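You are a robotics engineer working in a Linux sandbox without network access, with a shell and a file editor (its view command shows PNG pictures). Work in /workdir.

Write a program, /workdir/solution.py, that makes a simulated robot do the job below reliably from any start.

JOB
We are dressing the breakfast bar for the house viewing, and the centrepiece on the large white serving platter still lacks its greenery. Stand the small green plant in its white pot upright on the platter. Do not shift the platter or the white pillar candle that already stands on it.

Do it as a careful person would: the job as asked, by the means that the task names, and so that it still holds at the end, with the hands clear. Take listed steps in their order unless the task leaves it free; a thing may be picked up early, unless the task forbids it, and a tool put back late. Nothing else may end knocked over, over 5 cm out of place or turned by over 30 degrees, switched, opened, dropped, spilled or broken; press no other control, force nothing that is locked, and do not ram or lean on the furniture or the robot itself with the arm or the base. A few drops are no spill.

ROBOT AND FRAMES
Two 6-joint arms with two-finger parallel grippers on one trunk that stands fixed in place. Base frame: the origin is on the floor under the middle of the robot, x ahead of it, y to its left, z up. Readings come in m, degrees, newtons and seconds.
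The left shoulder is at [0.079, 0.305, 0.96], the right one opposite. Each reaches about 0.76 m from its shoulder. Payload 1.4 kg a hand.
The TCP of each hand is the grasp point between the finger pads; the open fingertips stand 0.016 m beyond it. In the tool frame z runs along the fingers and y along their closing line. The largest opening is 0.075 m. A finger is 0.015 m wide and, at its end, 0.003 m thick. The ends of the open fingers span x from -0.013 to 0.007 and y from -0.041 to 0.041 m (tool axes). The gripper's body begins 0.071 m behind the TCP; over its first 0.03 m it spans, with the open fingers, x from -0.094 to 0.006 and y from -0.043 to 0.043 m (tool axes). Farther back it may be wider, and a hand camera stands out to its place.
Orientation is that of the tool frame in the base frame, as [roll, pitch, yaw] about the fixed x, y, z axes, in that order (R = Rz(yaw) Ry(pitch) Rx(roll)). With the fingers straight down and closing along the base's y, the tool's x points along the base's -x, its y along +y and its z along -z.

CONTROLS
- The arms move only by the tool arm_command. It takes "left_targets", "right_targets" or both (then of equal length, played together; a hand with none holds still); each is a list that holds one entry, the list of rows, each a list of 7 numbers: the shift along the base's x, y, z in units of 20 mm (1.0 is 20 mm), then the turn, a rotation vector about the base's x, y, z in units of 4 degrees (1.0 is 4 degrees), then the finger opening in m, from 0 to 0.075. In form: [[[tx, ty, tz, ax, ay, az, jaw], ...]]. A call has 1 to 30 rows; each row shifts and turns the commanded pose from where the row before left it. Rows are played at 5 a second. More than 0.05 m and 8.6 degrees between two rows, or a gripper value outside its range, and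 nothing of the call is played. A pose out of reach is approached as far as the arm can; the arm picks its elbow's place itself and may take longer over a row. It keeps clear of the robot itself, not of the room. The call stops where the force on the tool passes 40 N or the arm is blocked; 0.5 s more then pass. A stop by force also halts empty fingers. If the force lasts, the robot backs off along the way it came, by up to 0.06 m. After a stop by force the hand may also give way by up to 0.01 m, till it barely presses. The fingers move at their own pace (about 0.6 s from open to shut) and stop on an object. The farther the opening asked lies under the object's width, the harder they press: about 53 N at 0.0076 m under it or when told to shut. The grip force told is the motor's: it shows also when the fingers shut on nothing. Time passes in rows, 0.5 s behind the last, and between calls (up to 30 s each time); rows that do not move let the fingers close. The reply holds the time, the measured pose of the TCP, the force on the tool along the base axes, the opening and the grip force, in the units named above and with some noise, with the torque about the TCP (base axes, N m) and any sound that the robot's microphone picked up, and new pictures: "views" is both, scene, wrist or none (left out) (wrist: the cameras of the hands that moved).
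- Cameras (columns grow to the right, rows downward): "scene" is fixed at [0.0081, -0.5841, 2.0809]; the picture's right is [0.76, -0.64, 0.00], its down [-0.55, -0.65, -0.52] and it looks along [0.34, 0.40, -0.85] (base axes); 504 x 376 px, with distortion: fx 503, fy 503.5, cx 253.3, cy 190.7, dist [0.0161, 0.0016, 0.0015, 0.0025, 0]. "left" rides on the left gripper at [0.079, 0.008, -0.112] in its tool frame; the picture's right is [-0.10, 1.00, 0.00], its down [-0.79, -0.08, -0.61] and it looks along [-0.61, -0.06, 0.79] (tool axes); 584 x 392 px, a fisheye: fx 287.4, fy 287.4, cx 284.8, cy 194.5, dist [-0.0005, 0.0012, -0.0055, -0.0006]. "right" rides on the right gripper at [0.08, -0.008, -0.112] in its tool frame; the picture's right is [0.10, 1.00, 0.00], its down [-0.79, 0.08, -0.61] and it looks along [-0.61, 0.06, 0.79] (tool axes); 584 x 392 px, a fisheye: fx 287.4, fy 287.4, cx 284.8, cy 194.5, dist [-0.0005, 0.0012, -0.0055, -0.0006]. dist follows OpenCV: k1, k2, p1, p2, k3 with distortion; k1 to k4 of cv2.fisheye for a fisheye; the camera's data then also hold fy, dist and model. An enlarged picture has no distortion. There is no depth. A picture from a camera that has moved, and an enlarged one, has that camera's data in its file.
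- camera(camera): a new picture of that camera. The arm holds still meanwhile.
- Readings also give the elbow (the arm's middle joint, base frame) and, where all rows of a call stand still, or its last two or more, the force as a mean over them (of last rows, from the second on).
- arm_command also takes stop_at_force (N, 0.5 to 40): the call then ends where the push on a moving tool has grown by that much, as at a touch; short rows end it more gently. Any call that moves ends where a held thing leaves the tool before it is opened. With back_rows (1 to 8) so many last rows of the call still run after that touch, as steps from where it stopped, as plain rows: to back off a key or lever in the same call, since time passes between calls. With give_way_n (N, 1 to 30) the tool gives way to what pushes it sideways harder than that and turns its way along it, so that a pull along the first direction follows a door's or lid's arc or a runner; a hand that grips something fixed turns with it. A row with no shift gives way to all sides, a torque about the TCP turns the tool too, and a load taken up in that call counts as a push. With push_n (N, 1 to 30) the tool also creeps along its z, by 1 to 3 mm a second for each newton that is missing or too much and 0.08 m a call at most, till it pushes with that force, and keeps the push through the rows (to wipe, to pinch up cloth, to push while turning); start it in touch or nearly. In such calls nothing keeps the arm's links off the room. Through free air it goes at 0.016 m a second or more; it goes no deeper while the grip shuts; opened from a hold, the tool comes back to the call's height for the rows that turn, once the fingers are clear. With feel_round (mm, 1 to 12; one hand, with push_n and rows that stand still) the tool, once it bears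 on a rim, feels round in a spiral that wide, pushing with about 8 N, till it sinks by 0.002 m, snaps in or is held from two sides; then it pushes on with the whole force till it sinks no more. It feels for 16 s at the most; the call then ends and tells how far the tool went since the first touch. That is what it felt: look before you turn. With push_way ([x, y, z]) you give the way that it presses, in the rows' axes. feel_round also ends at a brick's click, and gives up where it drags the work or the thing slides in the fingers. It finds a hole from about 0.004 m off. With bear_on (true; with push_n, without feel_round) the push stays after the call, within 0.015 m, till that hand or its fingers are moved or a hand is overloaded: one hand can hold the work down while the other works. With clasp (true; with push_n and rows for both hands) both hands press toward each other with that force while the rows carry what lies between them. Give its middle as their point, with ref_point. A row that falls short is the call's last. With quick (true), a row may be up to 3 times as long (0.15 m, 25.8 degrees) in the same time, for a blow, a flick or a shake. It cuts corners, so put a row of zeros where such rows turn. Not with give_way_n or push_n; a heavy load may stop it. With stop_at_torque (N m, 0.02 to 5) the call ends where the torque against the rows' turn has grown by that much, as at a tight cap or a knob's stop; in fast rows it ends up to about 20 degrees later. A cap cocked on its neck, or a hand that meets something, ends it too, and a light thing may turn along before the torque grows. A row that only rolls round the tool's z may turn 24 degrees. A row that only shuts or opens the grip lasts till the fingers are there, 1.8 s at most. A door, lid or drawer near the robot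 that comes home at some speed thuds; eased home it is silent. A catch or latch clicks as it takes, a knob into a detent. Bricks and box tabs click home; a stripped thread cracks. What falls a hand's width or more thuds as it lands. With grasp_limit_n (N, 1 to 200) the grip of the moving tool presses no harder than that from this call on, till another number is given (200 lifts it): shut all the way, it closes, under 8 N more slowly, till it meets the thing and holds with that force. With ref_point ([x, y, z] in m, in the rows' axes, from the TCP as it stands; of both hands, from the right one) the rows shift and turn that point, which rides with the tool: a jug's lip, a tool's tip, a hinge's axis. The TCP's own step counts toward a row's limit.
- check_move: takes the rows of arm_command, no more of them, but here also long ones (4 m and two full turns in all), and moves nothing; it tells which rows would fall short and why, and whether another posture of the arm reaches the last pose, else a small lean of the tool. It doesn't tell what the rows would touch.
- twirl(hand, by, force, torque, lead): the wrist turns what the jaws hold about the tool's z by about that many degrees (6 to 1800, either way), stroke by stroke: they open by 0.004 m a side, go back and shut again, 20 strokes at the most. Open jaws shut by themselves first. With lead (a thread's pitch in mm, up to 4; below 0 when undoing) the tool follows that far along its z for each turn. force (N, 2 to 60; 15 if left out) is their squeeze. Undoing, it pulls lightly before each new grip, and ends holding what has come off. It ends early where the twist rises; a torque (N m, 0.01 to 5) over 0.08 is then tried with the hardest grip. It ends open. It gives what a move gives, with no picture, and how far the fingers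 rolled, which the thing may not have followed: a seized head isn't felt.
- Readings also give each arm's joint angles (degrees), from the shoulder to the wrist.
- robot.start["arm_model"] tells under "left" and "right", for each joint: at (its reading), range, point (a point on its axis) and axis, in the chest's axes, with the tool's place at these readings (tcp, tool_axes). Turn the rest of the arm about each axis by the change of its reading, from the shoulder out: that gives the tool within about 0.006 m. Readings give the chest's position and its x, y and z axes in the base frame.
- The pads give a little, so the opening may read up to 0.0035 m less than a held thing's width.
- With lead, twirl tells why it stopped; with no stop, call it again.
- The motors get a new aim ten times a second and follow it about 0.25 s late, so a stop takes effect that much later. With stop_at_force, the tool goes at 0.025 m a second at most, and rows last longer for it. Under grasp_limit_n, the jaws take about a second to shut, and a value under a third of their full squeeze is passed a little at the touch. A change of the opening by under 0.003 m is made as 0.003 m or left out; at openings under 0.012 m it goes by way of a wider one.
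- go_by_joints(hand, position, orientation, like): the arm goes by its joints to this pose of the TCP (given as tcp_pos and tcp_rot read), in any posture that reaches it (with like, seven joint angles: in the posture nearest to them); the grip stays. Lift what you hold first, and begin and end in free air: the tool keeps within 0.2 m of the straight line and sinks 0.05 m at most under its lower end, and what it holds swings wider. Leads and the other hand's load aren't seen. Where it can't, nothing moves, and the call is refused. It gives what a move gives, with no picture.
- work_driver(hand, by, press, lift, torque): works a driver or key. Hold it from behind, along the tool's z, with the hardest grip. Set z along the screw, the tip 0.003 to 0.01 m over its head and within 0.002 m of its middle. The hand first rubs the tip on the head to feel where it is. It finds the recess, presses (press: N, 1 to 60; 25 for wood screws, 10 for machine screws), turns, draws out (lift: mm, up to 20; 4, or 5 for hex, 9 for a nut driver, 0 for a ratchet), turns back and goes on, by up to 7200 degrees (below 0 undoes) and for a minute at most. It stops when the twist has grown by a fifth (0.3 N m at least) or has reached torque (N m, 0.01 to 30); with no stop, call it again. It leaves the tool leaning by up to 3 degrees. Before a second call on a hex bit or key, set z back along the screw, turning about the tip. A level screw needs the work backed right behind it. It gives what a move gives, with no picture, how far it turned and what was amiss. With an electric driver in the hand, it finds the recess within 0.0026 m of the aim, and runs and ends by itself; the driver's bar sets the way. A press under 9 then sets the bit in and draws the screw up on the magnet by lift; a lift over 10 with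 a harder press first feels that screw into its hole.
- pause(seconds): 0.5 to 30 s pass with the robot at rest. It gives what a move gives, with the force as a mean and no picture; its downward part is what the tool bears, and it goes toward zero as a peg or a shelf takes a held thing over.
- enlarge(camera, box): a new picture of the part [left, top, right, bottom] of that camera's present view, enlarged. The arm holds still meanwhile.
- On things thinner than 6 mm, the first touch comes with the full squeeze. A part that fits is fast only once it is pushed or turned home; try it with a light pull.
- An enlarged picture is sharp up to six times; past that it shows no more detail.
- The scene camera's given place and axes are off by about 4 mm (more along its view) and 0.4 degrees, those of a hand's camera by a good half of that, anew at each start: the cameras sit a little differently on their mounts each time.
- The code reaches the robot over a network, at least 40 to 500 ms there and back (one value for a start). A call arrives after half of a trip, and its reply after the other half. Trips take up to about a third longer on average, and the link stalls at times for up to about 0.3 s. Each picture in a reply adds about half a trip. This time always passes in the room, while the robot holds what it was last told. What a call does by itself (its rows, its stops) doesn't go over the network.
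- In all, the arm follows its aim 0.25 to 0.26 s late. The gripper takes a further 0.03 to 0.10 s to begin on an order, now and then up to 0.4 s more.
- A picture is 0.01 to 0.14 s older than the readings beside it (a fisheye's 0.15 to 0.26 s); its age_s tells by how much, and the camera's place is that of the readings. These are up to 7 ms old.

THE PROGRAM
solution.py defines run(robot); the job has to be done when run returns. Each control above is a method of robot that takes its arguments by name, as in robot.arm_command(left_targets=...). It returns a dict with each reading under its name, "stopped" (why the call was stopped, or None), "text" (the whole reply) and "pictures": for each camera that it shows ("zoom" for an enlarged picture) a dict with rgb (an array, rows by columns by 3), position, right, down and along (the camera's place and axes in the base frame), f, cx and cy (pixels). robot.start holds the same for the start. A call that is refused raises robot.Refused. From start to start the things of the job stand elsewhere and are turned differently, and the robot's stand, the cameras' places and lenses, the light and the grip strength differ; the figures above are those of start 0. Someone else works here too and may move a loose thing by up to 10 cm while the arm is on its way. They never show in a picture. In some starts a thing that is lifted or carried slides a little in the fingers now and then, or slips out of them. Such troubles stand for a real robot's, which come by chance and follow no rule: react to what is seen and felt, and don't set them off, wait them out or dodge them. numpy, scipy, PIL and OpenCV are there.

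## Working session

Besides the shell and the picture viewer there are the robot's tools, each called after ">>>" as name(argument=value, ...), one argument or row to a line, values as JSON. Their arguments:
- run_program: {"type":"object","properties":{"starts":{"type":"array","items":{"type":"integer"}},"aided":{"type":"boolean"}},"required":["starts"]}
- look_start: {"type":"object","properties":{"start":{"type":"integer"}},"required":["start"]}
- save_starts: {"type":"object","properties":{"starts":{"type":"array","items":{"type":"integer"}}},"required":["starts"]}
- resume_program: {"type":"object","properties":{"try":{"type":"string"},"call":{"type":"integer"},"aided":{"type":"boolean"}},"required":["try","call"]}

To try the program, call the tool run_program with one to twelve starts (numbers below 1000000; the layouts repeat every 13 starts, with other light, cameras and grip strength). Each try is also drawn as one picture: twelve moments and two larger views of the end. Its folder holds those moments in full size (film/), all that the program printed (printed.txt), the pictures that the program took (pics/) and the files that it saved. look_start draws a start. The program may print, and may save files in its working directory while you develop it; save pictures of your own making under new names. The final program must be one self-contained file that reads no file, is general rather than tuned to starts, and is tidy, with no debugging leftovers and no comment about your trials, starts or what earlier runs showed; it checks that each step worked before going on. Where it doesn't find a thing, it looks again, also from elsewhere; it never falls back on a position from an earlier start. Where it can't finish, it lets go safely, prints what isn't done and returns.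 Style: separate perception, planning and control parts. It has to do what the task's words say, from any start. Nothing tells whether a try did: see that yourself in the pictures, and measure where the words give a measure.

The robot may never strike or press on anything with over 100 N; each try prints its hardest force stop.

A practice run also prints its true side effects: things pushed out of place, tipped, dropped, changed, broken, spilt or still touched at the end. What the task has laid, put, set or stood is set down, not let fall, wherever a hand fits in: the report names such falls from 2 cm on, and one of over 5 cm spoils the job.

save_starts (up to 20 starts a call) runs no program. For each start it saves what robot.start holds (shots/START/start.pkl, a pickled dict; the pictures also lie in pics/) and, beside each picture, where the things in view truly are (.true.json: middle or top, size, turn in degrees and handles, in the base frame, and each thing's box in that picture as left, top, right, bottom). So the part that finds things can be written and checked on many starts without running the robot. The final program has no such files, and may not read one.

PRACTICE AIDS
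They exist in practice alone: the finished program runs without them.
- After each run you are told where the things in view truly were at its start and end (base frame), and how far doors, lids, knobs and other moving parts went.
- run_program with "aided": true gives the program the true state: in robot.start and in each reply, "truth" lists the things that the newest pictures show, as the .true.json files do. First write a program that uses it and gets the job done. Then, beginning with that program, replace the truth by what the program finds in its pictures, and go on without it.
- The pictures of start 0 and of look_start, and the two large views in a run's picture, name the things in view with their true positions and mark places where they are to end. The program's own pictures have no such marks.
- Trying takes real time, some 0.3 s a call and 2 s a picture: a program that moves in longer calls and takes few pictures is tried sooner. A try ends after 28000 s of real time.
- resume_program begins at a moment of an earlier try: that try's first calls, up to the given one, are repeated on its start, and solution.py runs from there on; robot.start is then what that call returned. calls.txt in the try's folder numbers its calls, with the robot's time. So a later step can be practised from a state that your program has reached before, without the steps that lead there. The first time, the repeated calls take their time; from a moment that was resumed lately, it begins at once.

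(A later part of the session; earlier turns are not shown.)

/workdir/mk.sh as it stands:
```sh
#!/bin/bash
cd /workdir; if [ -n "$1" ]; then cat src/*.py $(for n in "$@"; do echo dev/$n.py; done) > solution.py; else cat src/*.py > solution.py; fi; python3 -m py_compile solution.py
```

>>> run_program(
  starts=[267,264,272,273,274,275,276,277,278,279,280,284],
  aided=true,
)

```text
start 267: the program ran to its end; ended at 121 s after 72 calls; force stops 0; side effects: none; picture: runs/068_start267/film.png
truly, at the start (base frame, m): small pot plant middle [0.547, 0.161, 0.955], turned 84.0 degrees; serving platter middle [0.57, -0.17, 0.912], turned -90.0 degrees; pillar candle middle [0.57, -0.218, 0.964], turned -90.0 degrees; tealight middle [0.66, 0.19, 0.908], turned -90.0 degrees; coaster middle [0.66, 0.31, 0.903], turned -90.0 degrees; bar cupboard right door middle [0.388, 0.194, 0.492], turned to 0.0 degrees (shut 0.0, open 92.0)
truly, at the end (base frame, m): small pot plant middle [0.559, -0.12, 0.96], turned 56.0 degrees; serving platter middle [0.57, -0.17, 0.912], turned -90.0 degrees; pillar candle middle [0.57, -0.218, 0.964], turned -90.0 degrees; coaster middle [0.66, 0.31, 0.903], turned -90.0 degrees; tealight middle [0.66, 0.19, 0.908], turned -90.0 degrees
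truly, parts that move: bar cupboard right door turns from 0 (shut) to 92 (open) degrees: 0 at the start, 0 to 0 on the way, 0 at the end
Done: the plant stands on the platter.

start 264: the program ran to its end; ended at 96 s after 52 calls; force stops 0; side effects: none; picture: runs/068_start264/film.png
truly, at the start (base frame, m): small pot plant middle [0.488, 0.301, 0.955], turned -138.0 degrees; serving platter middle [0.57, -0.07, 0.912], turned -90.0 degrees; pillar candle middle [0.57, -0.118, 0.964], turned -90.0 degrees; coaster middle [0.66, 0.41, 0.903], turned -90.0 degrees; bar cupboard left door middle [0.388, 0.744, 0.492], turned to 0.0 degrees (shut 0.0, open 92.0)
truly, at the end (base frame, m): small pot plant middle [0.54, -0.031, 0.96], turned -164.0 degrees; serving platter middle [0.57, -0.07, 0.912], turned -90.0 degrees; pillar candle middle [0.57, -0.118, 0.964], turned -90.0 degrees
truly, parts that move: bar cupboard left door turns from 0 (shut) to 92 (open) degrees: 0 at the start, 0 to 0 on the way, 0 at the end
Done: the plant stands on the platter.

start 272: the program ran to its end; ended at 95 s after 52 calls; force stops 0; side effects: none; picture: runs/068_start272/film.png
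truly, at the start (base frame, m): small pot plant middle [0.542, 0.068, 0.955], turned -18.0 degrees; serving platter middle [0.57, -0.27, 0.912], turned -90.0 degrees; pillar candle middle [0.57, -0.318, 0.964], turned -90.0 degrees; coaster middle [0.66, 0.21, 0.903], turned -90.0 degrees; teaspoon middle [0.715, 0.36, 0.907], turned -82.0 degrees; bar cupboard left door middle [0.388, 0.544, 0.492], turned to 0.0 degrees (shut 0.0, open 92.0)
truly, at the end (base frame, m): small pot plant middle [0.547, -0.232, 0.96], turned -63.0 degrees; serving platter middle [0.57, -0.27, 0.912], turned -90.0 degrees; pillar candle middle [0.57, -0.318, 0.964], turned -90.0 degrees
truly, parts that move: bar cupboard left door turns from 0 (shut) to 92 (open) degrees: 0 at the start, 0 to 0 on the way, 0 at the end
Done: the plant stands on the platter.

start 273: the program ran to its end; ended at 224 s after 93 calls; force stops 0; side effects: none; picture: runs/068_start273/film.png
truly, at the start (base frame, m): small pot plant middle [0.641, 0.074, 0.955], turned 164.0 degrees; serving platter middle [0.57, -0.17, 0.912], turned -90.0 degrees; pillar candle middle [0.57, -0.218, 0.964], turned -90.0 degrees; coaster middle [0.66, 0.31, 0.903], turned -90.0 degrees; tealight middle [0.66, 0.19, 0.908], turned -90.0 degrees; teaspoon middle [0.715, 0.46, 0.907], turned -82.0 degrees; bar cupboard right door middle [0.388, 0.194, 0.492], turned to 0.0 degrees (shut 0.0, open 92.0)
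truly, at the end (base frame, m): small pot plant middle [0.554, -0.125, 0.96], turned 149.0 degrees; serving platter middle [0.57, -0.17, 0.912], turned -90.0 degrees; pillar candle middle [0.57, -0.218, 0.964], turned -90.0 degrees
truly, parts that move: bar cupboard right door turns from 0 (shut) to 92 (open) degrees: 0 at the start, 0 to 0 on the way, 0 at the end
Trying again: the plant is not where it was seen.
Done: the plant stands on the platter.

start 274: the program ran to its end; ended at 115 s after 55 calls; force stops 0; side effects: none; picture: runs/068_start274/film.png
truly, at the start (base frame, m): small pot plant middle [0.669, 0.183, 0.955], turned -171.0 degrees; serving platter middle [0.57, -0.07, 0.912], turned -90.0 degrees; pillar candle middle [0.57, -0.118, 0.964], turned -90.0 degrees; coaster middle [0.66, 0.41, 0.903], turned -90.0 degrees; tealight middle [0.66, 0.29, 0.908], turned -90.0 degrees; bar cupboard right door middle [0.388, 0.294, 0.492], turned to 0.0 degrees (shut 0.0, open 92.0)
truly, at the end (base frame, m): small pot plant middle [0.549, -0.025, 0.96], turned 163.0 degrees; serving platter middle [0.57, -0.07, 0.912], turned -90.0 degrees; pillar candle middle [0.57, -0.118, 0.964], turned -90.0 degrees
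truly, parts that move: bar cupboard right door turns from 0 (shut) to 92 (open) degrees: 0 at the start, 0 to 0 on the way, 0 at the end
Done: the plant stands on the platter.

start 275: the program ran to its end; ended at 86 s after 49 calls; force stops 0; side effects: none; picture: runs/068_start275/film.png
truly, at the start (base frame, m): small pot plant middle [0.42, 0.138, 0.955], turned -64.0 degrees; serving platter middle [0.52, -0.12, 0.912], turned -90.0 degrees; pillar candle middle [0.52, -0.168, 0.964], turned -90.0 degrees; tealight middle [0.61, 0.24, 0.908], turned -90.0 degrees; coaster middle [0.61, 0.36, 0.903], turned -90.0 degrees; teaspoon middle [0.665, 0.51, 0.907], turned -82.0 degrees
truly, at the end (base frame, m): small pot plant middle [0.514, -0.08, 0.96], turned -61.0 degrees; serving platter middle [0.52, -0.12, 0.912], turned -90.0 degrees; pillar candle middle [0.52, -0.168, 0.964], turned -90.0 degrees; coaster middle [0.61, 0.36, 0.903], turned -90.0 degrees; tealight middle [0.61, 0.24, 0.908], turned -90.0 degrees; teaspoon middle [0.665, 0.51, 0.907], turned -82.0 degrees
Done: the plant stands on the platter.

start 276: the program ran to its end; ended at 138 s after 76 calls; force stops 0; side effects: none; picture: runs/068_start276/film.png
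truly, at the start (base frame, m): small pot plant middle [0.443, 0.053, 0.955], turned -173.0 degrees; serving platter middle [0.57, -0.22, 0.912], turned -90.0 degrees; pillar candle middle [0.57, -0.268, 0.964], turned -90.0 degrees; coaster middle [0.66, 0.26, 0.903], turned -90.0 degrees; teaspoon middle [0.715, 0.41, 0.907], turned -82.0 degrees; tealight middle [0.66, 0.14, 0.908], turned -90.0 degrees
truly, at the end (base frame, m): small pot plant middle [0.551, -0.183, 0.96], turned -178.0 degrees; serving platter middle [0.57, -0.22, 0.912], turned -90.0 degrees; pillar candle middle [0.57, -0.268, 0.964], turned -90.0 degrees
Done: the plant stands on the platter.

start 277: the program ran to its end; ended at 149 s after 85 calls; force stops 0; side effects: none; picture: runs/068_start277/film.png
truly, at the start (base frame, m): small pot plant middle [0.488, 0.301, 0.955], turned -138.0 degrees; serving platter middle [0.57, -0.07, 0.912], turned -90.0 degrees; pillar candle middle [0.57, -0.118, 0.964], turned -90.0 degrees; coaster middle [0.66, 0.41, 0.903], turned -90.0 degrees; bar cupboard left door middle [0.388, 0.744, 0.492], turned to 0.0 degrees (shut 0.0, open 92.0)
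truly, at the end (base frame, m): small pot plant middle [0.532, -0.027, 0.96], turned 167.0 degrees; serving platter middle [0.57, -0.07, 0.912], turned -90.0 degrees; pillar candle middle [0.57, -0.118, 0.964], turned -90.0 degrees
truly, parts that move: bar cupboard left door turns from 0 (shut) to 92 (open) degrees: 0 at the start, 0 to 0 on the way, 0 at the end
Done: the plant stands on the platter.

start 278: the program ran to its end; ended at 102 s after 53 calls; force stops 0; side effects: none; picture: runs/068_start278/film.png
truly, at the start (base frame, m): small pot plant middle [0.479, 0.115, 0.955], turned 0.0 degrees; serving platter middle [0.57, -0.17, 0.912], turned -90.0 degrees; pillar candle middle [0.57, -0.218, 0.964], turned -90.0 degrees; coaster middle [0.66, 0.31, 0.903], turned -90.0 degrees; tealight middle [0.66, 0.19, 0.908], turned -90.0 degrees; teaspoon middle [0.715, 0.46, 0.907], turned -82.0 degrees; bar cupboard right door middle [0.388, 0.194, 0.492], turned to 0.0 degrees (shut 0.0, open 92.0)
truly, at the end (base frame, m): small pot plant middle [0.57, -0.116, 0.96], turned -23.0 degrees; serving platter middle [0.57, -0.17, 0.912], turned -90.0 degrees; pillar candle middle [0.57, -0.218, 0.964], turned -90.0 degrees
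truly, parts that move: bar cupboard right door turns from 0 (shut) to 92 (open) degrees: 0 at the start, 0 to 0 on the way, 0 at the end
Done: the plant stands on the platter.

start 279: the program ran to its end; ended at 135 s after 76 calls; force stops 0; side effects: none; picture: runs/068_start279/film.png
truly, at the start (base frame, m): small pot plant middle [0.548, 0.048, 0.955], turned 170.0 degrees; serving platter middle [0.52, -0.22, 0.912], turned -90.0 degrees; pillar candle middle [0.52, -0.268, 0.964], turned -90.0 degrees; coaster middle [0.61, 0.26, 0.903], turned -90.0 degrees; tealight middle [0.61, 0.14, 0.908], turned -90.0 degrees; teaspoon middle [0.665, 0.41, 0.907], turned -82.0 degrees
truly, at the end (base frame, m): small pot plant middle [0.501, -0.173, 0.96], turned 142.0 degrees; serving platter middle [0.52, -0.22, 0.912], turned -90.0 degrees; pillar candle middle [0.52, -0.268, 0.964], turned -90.0 degrees; coaster middle [0.61, 0.26, 0.903], turned -90.0 degrees; teaspoon middle [0.665, 0.41, 0.907], turned -82.0 degrees; tealight middle [0.61, 0.14, 0.908], turned -90.0 degrees
Done: the plant stands on the platter.

start 280: the program ran to its end; ended at 175 s after 95 calls; force stops 0; side effects: none; picture: runs/068_start280/film.png
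truly, at the start (base frame, m): small pot plant middle [0.547, 0.161, 0.955], turned 84.0 degrees; serving platter middle [0.57, -0.17, 0.912], turned -90.0 degrees; pillar candle middle [0.57, -0.218, 0.964], turned -90.0 degrees; tealight middle [0.66, 0.19, 0.908], turned -90.0 degrees; coaster middle [0.66, 0.31, 0.903], turned -90.0 degrees; bar cupboard right door middle [0.388, 0.194, 0.492], turned to 0.0 degrees (shut 0.0, open 92.0)
truly, at the end (base frame, m): small pot plant middle [0.564, -0.134, 0.96], turned -38.0 degrees; serving platter middle [0.57, -0.17, 0.912], turned -90.0 degrees; pillar candle middle [0.57, -0.218, 0.964], turned -90.0 degrees; coaster middle [0.66, 0.31, 0.903], turned -90.0 degrees; tealight middle [0.66, 0.19, 0.908], turned -90.0 degrees
truly, parts that move: bar cupboard right door turns from 0 (shut) to 92 (open) degrees: 0 at the start, 0 to 0 on the way, 0 at the end
Done: the plant stands on the platter.

start 284: the program ran to its end; ended at 173 s after 83 calls; force stops 0; side effects: none; picture: runs/068_start284/film.png
truly, at the start (base frame, m): small pot plant middle [0.515, 0.202, 0.955], turned -106.0 degrees; serving platter middle [0.57, -0.17, 0.912], turned -90.0 degrees; pillar candle middle [0.57, -0.218, 0.964], turned -90.0 degrees; coaster middle [0.66, 0.31, 0.903], turned -90.0 degrees; tealight middle [0.66, 0.19, 0.908], turned -90.0 degrees; teaspoon middle [0.715, 0.46, 0.907], turned -82.0 degrees; bar cupboard right door middle [0.388, 0.194, 0.492], turned to 0.0 degrees (shut 0.0, open 92.0)
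truly, at the end (base frame, m): small pot plant middle [0.547, -0.127, 0.96], turned -152.0 degrees; serving platter middle [0.57, -0.17, 0.912], turned -90.0 degrees; pillar candle middle [0.57, -0.218, 0.964], turned -90.0 degrees
truly, parts that move: bar cupboard right door turns from 0 (shut) to 92 (open) degrees: 0 at the start, 0 to 0 on the way, 0 at the end
Trying again: the plant is not where it was seen.
Done: the plant stands on the platter.
```

```bash
cd /workdir; python3 dev/t30.py | tail -3; for d in runs/068_start*; do echo == $d; grep -E "release|>>>" $d/trace.txt | cut -c1-150; done; mkdir -p bak/src_ctx10; cp src/*.py bak/src_ctx10/
```

```text
066 2 z [9, 7] plan [5, 3]
067 13 z [10, 7, 6, 7, 12, 6, 12, 22, 7, 7, 9, -20, 12] plan [5, 1, 8, 5, 11, 2, 8, 12, 2, 0, 5, 9, 8]
068 12 z [6, 6, 9, 7, 6, 6, 6, 8, 6, 7, 7, 7] plan [2, 5, 1, 3, 1, 2, 5, 2, 1, 1, 3, 1]
== runs/068_start264
 34  50s release  | true 547 -31 z6 yaw -164 tilt 5 lag 5.5 F [-3.  2.  0.]
 52  96s >>> Done: the plant stands on the platter.
== runs/068_start267
 25  39s release  | true 490 31 z0 yaw 70 tilt 1 lag 0.8 F [-0.  0.  1.]
 57  94s release  | true 562 -133 z6 yaw 53 tilt 4 lag 1.3 F [-1. -1.  1.]
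 72 121s >>> Done: the plant stands on the platter.
== runs/068_start272
 38  66s release  | true 547 -227 z9 yaw -53 tilt 6 lag 1.3 F [-1.  0.  0.]
 52  94s >>> Done: the plant stands on the platter.
== runs/068_start273
 11  29s >>> Trying again: the plant is not where it was seen.
 47 111s release  | true 472 46 z2 yaw 160 tilt 8 lag 1.9 F [0. 1. 1.]
 78 188s release  | true 562 -131 z7 yaw 152 tilt 5 lag 0.4 F [1. 2. 1.]
 93 223s >>> Done: the plant stands on the platter.
== runs/068_start274
 39  66s release  | true 555 -27 z6 yaw 160 tilt 3 lag 0.3 F [-8.  3. -3.]
 55 114s >>> Done: the plant stands on the platter.
== runs/068_start275
 32  44s release  | true 509 -78 z6 yaw -69 tilt 5 lag -3.4 F [ 9. -3.  1.]
 49  86s >>> Done: the plant stands on the platter.
== runs/068_start276
 27  50s release  | true 462 -13 z-9 yaw -170 tilt 63 lag 7.2 F [1. 1. 2.]
 61 111s release  | true 560 -187 z6 yaw -179 tilt 4 lag 1.2 F [4. 2. 2.]
 76 138s >>> Done: the plant stands on the platter.
== runs/068_start277
 32  51s release  | true 439 97 z0 yaw -164 tilt 1 lag 3.3 F [-2.  0.  2.]
 70 119s release  | true 548 -36 z8 yaw 175 tilt 7 lag -0.2 F [-4. -6. -0.]
 85 148s >>> Done: the plant stands on the platter.
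== runs/068_start278
 38  69s release  | true 568 -117 z6 yaw -26 tilt 4 lag 1.2 F [2. 3. 1.]
 53 101s >>> Done: the plant stands on the platter.
== runs/068_start279
 29  48s release  | true 499 -6 z2 yaw 164 tilt 5 lag 0.5 F [ 0. -2.  2.]
 61 108s release  | true 514 -183 z7 yaw 144 tilt 4 lag 0.3 F [0. 0. 1.]
 76 135s >>> Done: the plant stands on the platter.
== runs/068_start280
 28  48s release  | true 461 36 z3 yaw 65 tilt 8 lag 2.5 F [ 0. -0.  1.]
 80 146s release  | true 558 -130 z7 yaw -49 tilt 9 lag 8.9 F [2. 2. 2.]
 95 174s >>> Done: the plant stands on the platter.
== runs/068_start284
 27  48s release  | true 474 54 z1 yaw -129 tilt 2 lag 3.5 F [ 2. -3.  2.]
 39  86s >>> Trying again: the plant is not where it was seen.
 68 142s release  | true 562 -122 z7 yaw -154 tilt 4 lag -2.0 F [1. 2. 1.]
 83 172s >>> Done: the plant stands on the platter.
```

```bash
cd /workdir; ./mk.sh; md5sum solution.py; cp solution.py bak/solution_069.py; wc -l solution.py; awk 'length>120' solution.py | wc -l; grep -nE "truth|open\(|pickle|imwrite|trace|start [0-9]|TODO|debug" solution.py; grep -n "print(" solution.py; sed -n 1,70p solution.py
```

```text
2bc94940aa9a5279cc2bf7b6294caa8a  solution.py
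1678 solution.py
0
1429:                print(f"Trying again: {setback}.")
1674:        print("Done: the plant stands on the platter.")
1676:        print(f"Not done: the plant does not stand on the platter, because {reason}.")
"""Stand the small pot plant upright on the serving platter, beside the candle.

The leaves are wider than the jaws open, so the pot is pinched from the side,
under the leaves, with the fingers' straight edges up.  A plant that is out of
the placing arm's reach is handed on by way of the counter, one that neither
hand can take is first drawn nearer by its leaves, and one that has fallen over
is stood up again.

Parts: geometry, perception, planning, control, and the job itself.
Lengths are in metres and angles in degrees unless a name says otherwise.
"""
from contextlib import suppress
from dataclasses import dataclass
from itertools import product

import cv2
import numpy as np
from scipy.optimize import least_squares
from scipy.spatial.transform import Rotation

HANDS = ("left", "right")
UP = np.array([0.0, 0.0, 1.0])
COUNTER_Z = 0.9
JAW_OPEN = 0.075

# The pot is a tapered cup with a rounded foot and a lip; heights count from its foot.
FOOT_RADIUS, FOOT_ROUNDING = 0.01784, 0.0028
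WALL_RADIUS, WALL_TOP = 0.02665, 0.0563
LIP_RADIUS, LIP_TOP = 0.0286, 0.0627
TAPER = (WALL_RADIUS - FOOT_RADIUS - FOOT_ROUNDING) / (WALL_TOP - FOOT_ROUNDING)
CROWN_HEIGHT, CROWN_RADIUS = 0.089, 0.048
CROWN_PROFILE = ((0.063, 0.072, 0.078, 0.084, 0.096, 0.102, 0.11),      # heights, and the radius at each
                 (0.025, 0.038, 0.047, 0.049, 0.043, 0.034, 0.012))
PLANT_MIDDLE, PLANT_HEIGHT = 0.05, 0.11

PLATTER_RADIUS, WELL_RADIUS = 0.135, 0.079
RIM_Z, WELL_Z = COUNTER_Z + 0.024, COUNTER_Z + 0.005
CANDLE_RADIUS, CANDLE_TOP = 0.034, COUNTER_Z + 0.124
TRINKET_RADIUS, TRINKET_TOP = 0.019, COUNTER_Z + 0.017

NEAR_LOOK, FAR_LOOK = 0.105, 0.135      # how far from its hold a hand stands to look at the pot
TRAVEL_Z = CANDLE_TOP + 0.025
CARRY_HEADROOM = 0.022
GRIP_FORCE = 35.0


# ================================================================= geometry

def unit(v):
    return v / np.maximum(np.linalg.norm(v, axis=-1, keepdims=True), 1e-12)


def dot(a, b):
    return (a * b).sum(-1)


def wrap(radians):
    return (radians + np.pi) % (2 * np.pi) - np.pi


def turn(rotation_vector):
    return Rotation.from_rotvec(rotation_vector).as_matrix()


def turn_between(start, end):
    """Rotation vector that takes one orientation to another."""
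    return Rotation.from_matrix(end @ start.T).as_rotvec()


def level(heading):
```

>>> run_program(
  starts=[3000,3001,3002,3003,3004,3005,3006,3007,3008,3009,3010,3011],
)

```text
start 3000: the program ran to its end; ended at 131 s after 59 calls; force stops 0; side effects: none; picture: runs/069_start3000/film.png
truly, at the start (base frame, m): small pot plant middle [0.433, 0.135, 0.955], turned 95.0 degrees; serving platter middle [0.57, -0.12, 0.912], turned -90.0 degrees; pillar candle middle [0.57, -0.168, 0.964], turned -90.0 degrees; coaster middle [0.66, 0.36, 0.903], turned -90.0 degrees; tealight middle [0.66, 0.24, 0.908], turned -90.0 degrees; bar cupboard right door middle [0.388, 0.244, 0.492], turned to 0.0 degrees (shut 0.0, open 92.0); teaspoon middle [0.715, 0.51, 0.907], turned -82.0 degrees
truly, at the end (base frame, m): small pot plant middle [0.555, -0.052, 0.96], turned 76.0 degrees; serving platter middle [0.57, -0.12, 0.912], turned -90.0 degrees; pillar candle middle [0.57, -0.168, 0.964], turned -90.0 degrees
truly, parts that move: bar cupboard right door turns from 0 (shut) to 92 (open) degrees: 0 at the start, 0 to 0 on the way, 0 at the end
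Done: the plant stands on the platter.

start 3001: the program ran to its end; ended at 222 s after 109 calls; force stops 0; side effects: none; picture: runs/069_start3001/film.png
truly, at the start (base frame, m): small pot plant middle [0.515, 0.202, 0.955], turned -106.0 degrees; serving platter middle [0.57, -0.17, 0.912], turned -90.0 degrees; pillar candle middle [0.57, -0.218, 0.964], turned -90.0 degrees; coaster middle [0.66, 0.31, 0.903], turned -90.0 degrees; tealight middle [0.66, 0.19, 0.908], turned -90.0 degrees; teaspoon middle [0.715, 0.46, 0.907], turned -82.0 degrees; bar cupboard right door middle [0.388, 0.194, 0.492], turned to 0.0 degrees (shut 0.0, open 92.0)
truly, at the end (base frame, m): small pot plant middle [0.528, -0.117, 0.96], turned 167.0 degrees; serving platter middle [0.57, -0.17, 0.912], turned -90.0 degrees; pillar candle middle [0.57, -0.218, 0.964], turned -90.0 degrees
truly, parts that move: bar cupboard right door turns from 0 (shut) to 92 (open) degrees: 0 at the start, 0 to 0 on the way, 0 at the end
Done: the plant stands on the platter.

start 3002: the program ran to its end; ended at 186 s after 86 calls; force stops 0; side effects: none; picture: runs/069_start3002/film.png
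truly, at the start (base frame, m): small pot plant middle [0.542, 0.068, 0.955], turned -18.0 degrees; serving platter middle [0.57, -0.27, 0.912], turned -90.0 degrees; pillar candle middle [0.57, -0.318, 0.964], turned -90.0 degrees; coaster middle [0.66, 0.21, 0.903], turned -90.0 degrees; teaspoon middle [0.715, 0.36, 0.907], turned -82.0 degrees; bar cupboard left door middle [0.388, 0.544, 0.492], turned to 0.0 degrees (shut 0.0, open 92.0)
truly, at the end (base frame, m): small pot plant middle [0.565, -0.219, 0.96], turned -50.0 degrees; serving platter middle [0.57, -0.27, 0.912], turned -90.0 degrees; pillar candle middle [0.57, -0.318, 0.964], turned -90.0 degrees
truly, parts that move: bar cupboard left door turns from 0 (shut) to 92 (open) degrees: 0 at the start, 0 to 0 on the way, 0 at the end
Trying again: the plant is not where it was seen.
Done: the plant stands on the platter.

start 3003: the program ran to its end; ended at 252 s after 107 calls; force stops 0; side effects: none; picture: runs/069_start3003/film.png
truly, at the start (base frame, m): small pot plant middle [0.641, 0.074, 0.955], turned 164.0 degrees; serving platter middle [0.57, -0.17, 0.912], turned -90.0 degrees; pillar candle middle [0.57, -0.218, 0.964], turned -90.0 degrees; coaster middle [0.66, 0.31, 0.903], turned -90.0 degrees; tealight middle [0.66, 0.19, 0.908], turned -90.0 degrees; teaspoon middle [0.715, 0.46, 0.907], turned -82.0 degrees; bar cupboard right door middle [0.388, 0.194, 0.492], turned to 0.0 degrees (shut 0.0, open 92.0)
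truly, at the end (base frame, m): small pot plant middle [0.537, -0.124, 0.96], turned 172.0 degrees; serving platter middle [0.57, -0.17, 0.912], turned -90.0 degrees; pillar candle middle [0.57, -0.218, 0.964], turned -90.0 degrees
truly, parts that move: bar cupboard right door turns from 0 (shut) to 92 (open) degrees: 0 at the start, 0 to 0 on the way, 0 at the end
Trying again: the plant is not where it was seen.
Done: the plant stands on the platter.

start 3004: the program ran to its end; ended at 105 s after 55 calls; force stops 0; side effects: none; picture: runs/069_start3004/film.png
truly, at the start (base frame, m): small pot plant middle [0.669, 0.183, 0.955], turned -171.0 degrees; serving platter middle [0.57, -0.07, 0.912], turned -90.0 degrees; pillar candle middle [0.57, -0.118, 0.964], turned -90.0 degrees; coaster middle [0.66, 0.41, 0.903], turned -90.0 degrees; tealight middle [0.66, 0.29, 0.908], turned -90.0 degrees; bar cupboard right door middle [0.388, 0.294, 0.492], turned to 0.0 degrees (shut 0.0, open 92.0)
truly, at the end (base frame, m): small pot plant middle [0.529, -0.035, 0.96], turned 172.0 degrees; serving platter middle [0.57, -0.07, 0.912], turned -90.0 degrees; pillar candle middle [0.57, -0.118, 0.964], turned -90.0 degrees
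truly, parts that move: bar cupboard right door turns from 0 (shut) to 92 (open) degrees: 0 at the start, 0 to 0 on the way, 0 at the end
Done: the plant stands on the platter.

start 3005: the program ran to its end; ended at 115 s after 52 calls; force stops 0; side effects: none; picture: runs/069_start3005/film.png
truly, at the start (base frame, m): small pot plant middle [0.42, 0.138, 0.955], turned -64.0 degrees; serving platter middle [0.52, -0.12, 0.912], turned -90.0 degrees; pillar candle middle [0.52, -0.168, 0.964], turned -90.0 degrees; tealight middle [0.61, 0.24, 0.908], turned -90.0 degrees; coaster middle [0.61, 0.36, 0.903], turned -90.0 degrees; teaspoon middle [0.665, 0.51, 0.907], turned -82.0 degrees
truly, at the end (base frame, m): small pot plant middle [0.495, -0.079, 0.96], turned -98.0 degrees; serving platter middle [0.52, -0.12, 0.912], turned -90.0 degrees; pillar candle middle [0.52, -0.168, 0.964], turned -90.0 degrees; coaster middle [0.61, 0.36, 0.903], turned -90.0 degrees; tealight middle [0.61, 0.24, 0.908], turned -90.0 degrees
Done: the plant stands on the platter.

start 3006: the program ran to its end; ended at 78 s after 47 calls; force stops 0; side effects: none; picture: runs/069_start3006/film.png
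truly, at the start (base frame, m): small pot plant middle [0.443, 0.053, 0.955], turned -173.0 degrees; serving platter middle [0.57, -0.22, 0.912], turned -90.0 degrees; pillar candle middle [0.57, -0.268, 0.964], turned -90.0 degrees; coaster middle [0.66, 0.26, 0.903], turned -90.0 degrees; teaspoon middle [0.715, 0.41, 0.907], turned -82.0 degrees; tealight middle [0.66, 0.14, 0.908], turned -90.0 degrees
truly, at the end (base frame, m): small pot plant middle [0.54, -0.161, 0.96], turned 147.0 degrees; serving platter middle [0.57, -0.22, 0.912], turned -90.0 degrees; pillar candle middle [0.57, -0.268, 0.964], turned -90.0 degrees
Done: the plant stands on the platter.

start 3007: the program ran to its end; ended at 146 s after 80 calls; force stops 0; side effects: none; picture: runs/069_start3007/film.png
truly, at the start (base frame, m): small pot plant middle [0.488, 0.301, 0.955], turned -138.0 degrees; serving platter middle [0.57, -0.07, 0.912], turned -90.0 degrees; pillar candle middle [0.57, -0.118, 0.964], turned -90.0 degrees; coaster middle [0.66, 0.41, 0.903], turned -90.0 degrees; bar cupboard left door middle [0.388, 0.744, 0.492], turned to 0.0 degrees (shut 0.0, open 92.0)
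truly, at the end (base frame, m): small pot plant middle [0.538, -0.033, 0.96], turned 157.0 degrees; serving platter middle [0.57, -0.07, 0.912], turned -90.0 degrees; pillar candle middle [0.57, -0.118, 0.964], turned -90.0 degrees
truly, parts that move: bar cupboard left door turns from 0 (shut) to 92 (open) degrees: 0 at the start, 0 to 0 on the way, 0 at the end
Done: the plant stands on the platter.

start 3008: the program ran to its end; ended at 102 s after 54 calls; force stops 0; side effects: none; picture: runs/069_start3008/film.png
truly, at the start (base frame, m): small pot plant middle [0.479, 0.115, 0.955], turned 0.0 degrees; serving platter middle [0.57, -0.17, 0.912], turned -90.0 degrees; pillar candle middle [0.57, -0.218, 0.964], turned -90.0 degrees; coaster middle [0.66, 0.31, 0.903], turned -90.0 degrees; tealight middle [0.66, 0.19, 0.908], turned -90.0 degrees; teaspoon middle [0.715, 0.46, 0.907], turned -82.0 degrees; bar cupboard right door middle [0.388, 0.194, 0.492], turned to 0.0 degrees (shut 0.0, open 92.0)
truly, at the end (base frame, m): small pot plant middle [0.57, -0.125, 0.96], turned -26.0 degrees; serving platter middle [0.57, -0.17, 0.912], turned -90.0 degrees; pillar candle middle [0.57, -0.218, 0.964], turned -90.0 degrees
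truly, parts that move: bar cupboard right door turns from 0 (shut) to 92 (open) degrees: 0 at the start, 0 to 0 on the way, 0 at the end
Done: the plant stands on the platter.

start 3009: the program ran to its end; ended at 227 s after 103 calls; force stops 0; side effects: none; picture: runs/069_start3009/film.png
truly, at the start (base frame, m): small pot plant middle [0.548, 0.048, 0.955], turned 170.0 degrees; serving platter middle [0.52, -0.22, 0.912], turned -90.0 degrees; pillar candle middle [0.52, -0.268, 0.964], turned -90.0 degrees; coaster middle [0.61, 0.26, 0.903], turned -90.0 degrees; tealight middle [0.61, 0.14, 0.908], turned -90.0 degrees; teaspoon middle [0.665, 0.41, 0.907], turned -82.0 degrees
truly, at the end (base frame, m): small pot plant middle [0.487, -0.183, 0.96], turned 140.0 degrees; serving platter middle [0.52, -0.22, 0.912], turned -90.0 degrees; pillar candle middle [0.52, -0.268, 0.964], turned -90.0 degrees; coaster middle [0.61, 0.26, 0.903], turned -90.0 degrees; teaspoon middle [0.665, 0.41, 0.907], turned -82.0 degrees; tealight middle [0.61, 0.14, 0.908], turned -90.0 degrees
Trying again: the plant is not where it was seen.
Trying again: the plant is not where it was seen.
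Done: the plant stands on the platter.

start 3010: the program ran to its end; ended at 250 s after 116 calls; force stops 0; side effects: none; picture: runs/069_start3010/film.png
truly, at the start (base frame, m): small pot plant middle [0.547, 0.161, 0.955], turned 84.0 degrees; serving platter middle [0.57, -0.17, 0.912], turned -90.0 degrees; pillar candle middle [0.57, -0.218, 0.964], turned -90.0 degrees; tealight middle [0.66, 0.19, 0.908], turned -90.0 degrees; coaster middle [0.66, 0.31, 0.903], turned -90.0 degrees; bar cupboard right door middle [0.388, 0.194, 0.492], turned to 0.0 degrees (shut 0.0, open 92.0)
truly, at the end (base frame, m): small pot plant middle [0.552, -0.117, 0.96], turned 69.0 degrees; serving platter middle [0.57, -0.17, 0.912], turned -90.0 degrees; pillar candle middle [0.57, -0.218, 0.964], turned -90.0 degrees; coaster middle [0.66, 0.31, 0.903], turned -90.0 degrees; tealight middle [0.66, 0.19, 0.908], turned -90.0 degrees
truly, parts that move: bar cupboard right door turns from 0 (shut) to 92 (open) degrees: 0 at the start, 0 to 0 on the way, 0 at the end
Done: the plant stands on the platter.

start 3011: the program ran to its end; ended at 77 s after 44 calls; force stops 0; side effects: none; picture: runs/069_start3011/film.png
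truly, at the start (base frame, m): small pot plant middle [0.481, 0.025, 0.955], turned -147.0 degrees; serving platter middle [0.57, -0.22, 0.912], turned -90.0 degrees; pillar candle middle [0.57, -0.268, 0.964], turned -90.0 degrees; coaster middle [0.66, 0.26, 0.903], turned -90.0 degrees; teaspoon middle [0.715, 0.41, 0.907], turned -82.0 degrees; tealight middle [0.66, 0.14, 0.908], turned -90.0 degrees
truly, at the end (base frame, m): small pot plant middle [0.557, -0.177, 0.96], turned -159.0 degrees; serving platter middle [0.57, -0.22, 0.912], turned -90.0 degrees; pillar candle middle [0.57, -0.268, 0.964], turned -90.0 degrees
Done: the plant stands on the platter.
```

```bash
cd /workdir; ls runs/069_start3009 runs/069_start3009/film | head -30; grep -c . runs/069_start30*/calls.txt; grep -il -E "left the tool|thud|blocked" runs/069_start30*/calls.txt; head -5 runs/069_start3009/calls.txt | cut -c1-200
python3 - <<'E'
import cv2,glob,numpy as np
ims=[]
for n in range(3000,3012):
    f=cv2.imread(f'/workdir/runs/069_start{n}/film.png')
    fs=sorted(glob.glob(f'/workdir/runs/069_start{n}/film/*'))
    im=f[600:1000,52:588][40:300,120:500].copy(); cv2.putText(im,str(n),(3,16),0,.6,(0,255,255),2); ims.append(im)
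cv2.imwrite('/workdir/dev/t.png',np.vstack([np.hstack(ims[i:i+4]) for i in (0,4,8)]))
E
```

```text
runs/069_start3009:
calls.txt
film
film.png
pics
printed.txt
solution.py

runs/069_start3009/film:
00_0s.png
01_7s.png
02_28s.png
03_48s.png
04_66s.png
05_87s.png
06_105s.png
07_126s.png
08_152s.png
09_179s.png
10_214s.png
11_227s.png
runs/069_start3000/calls.txt:59
runs/069_start3001/calls.txt:109
runs/069_start3002/calls.txt:86
runs/069_start3003/calls.txt:107
runs/069_start3004/calls.txt:55
runs/069_start3005/calls.txt:52
runs/069_start3006/calls.txt:47
runs/069_start3007/calls.txt:80
runs/069_start3008/calls.txt:54
runs/069_start3009/calls.txt:103
runs/069_start3010/calls.txt:116
runs/069_start3011/calls.txt:44
1 2.5 s arm_command
2 5.1 s arm_command
3 5.4 s camera
4 6.0 s enlarge
5 6.5 s camera
```

View /workdir/dev/t.png

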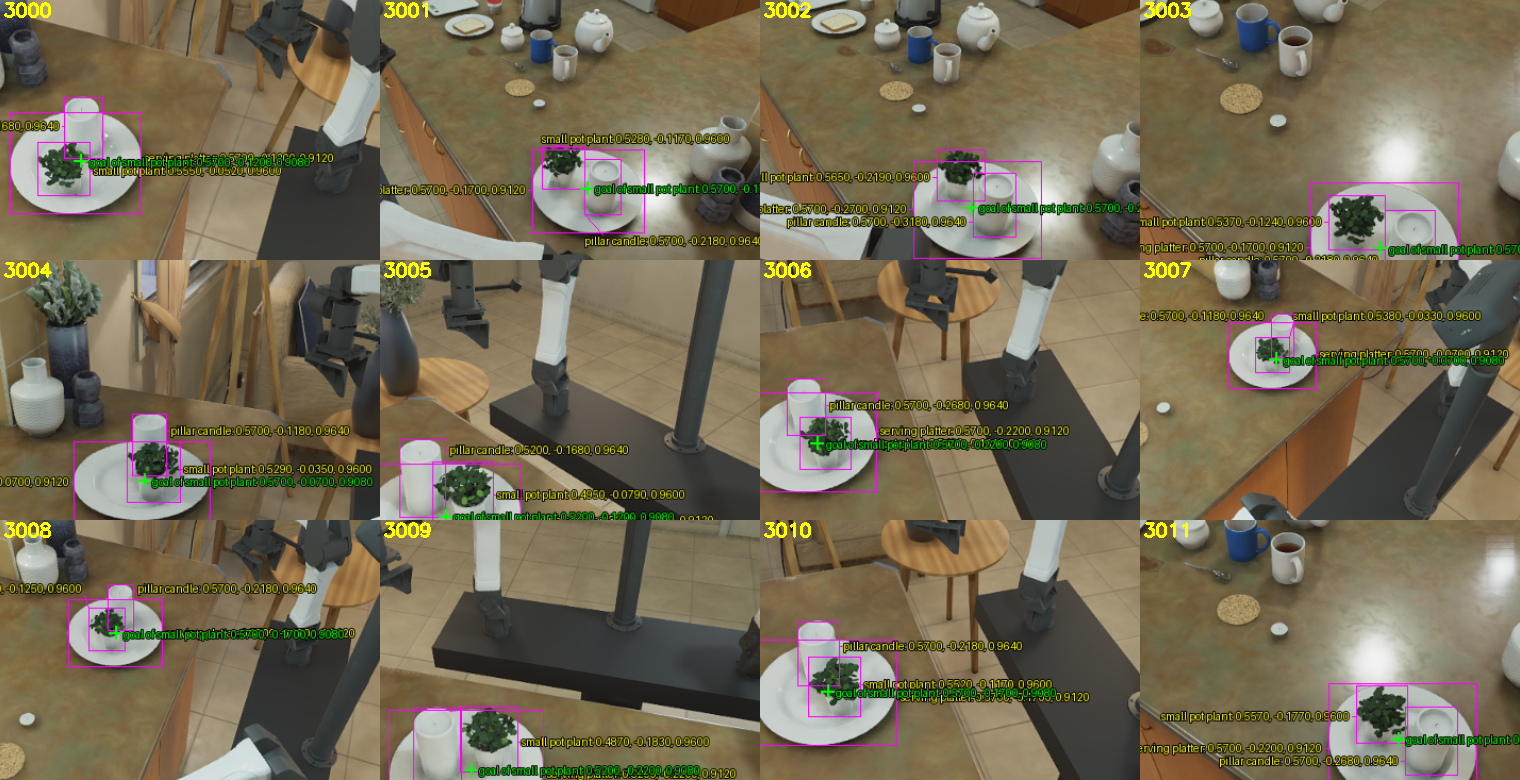

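View /workdir/runs/069_start3009/film.png

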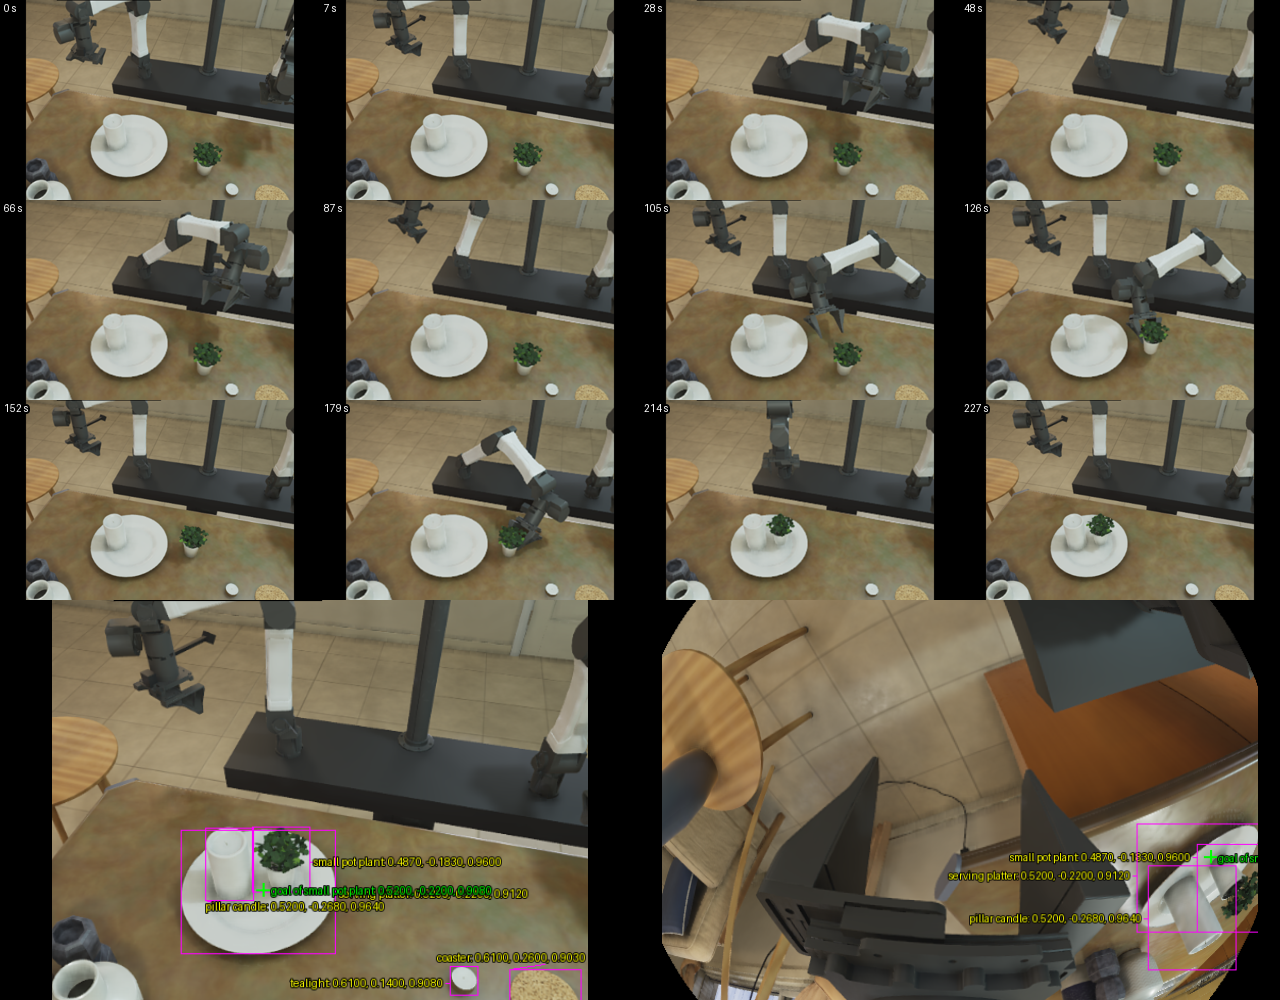

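```bash
cd /workdir; python3 - <<'E'
import cv2,glob,numpy as np
ims=[]
for n in (3001,3002,3003,3010):
    f=cv2.imread(f'/workdir/runs/069_start{n}/film.png')[:600].copy(); cv2.putText(f,str(n),(60,16),0,.6,(0,255,255),2); ims.append(f)
cv2.imwrite('/workdir/dev/t.png',np.vstack(ims[:2])); cv2.imwrite('/workdir/dev/t2.png',np.vstack(ims[2:]))
E
```

```text
(no output)
```

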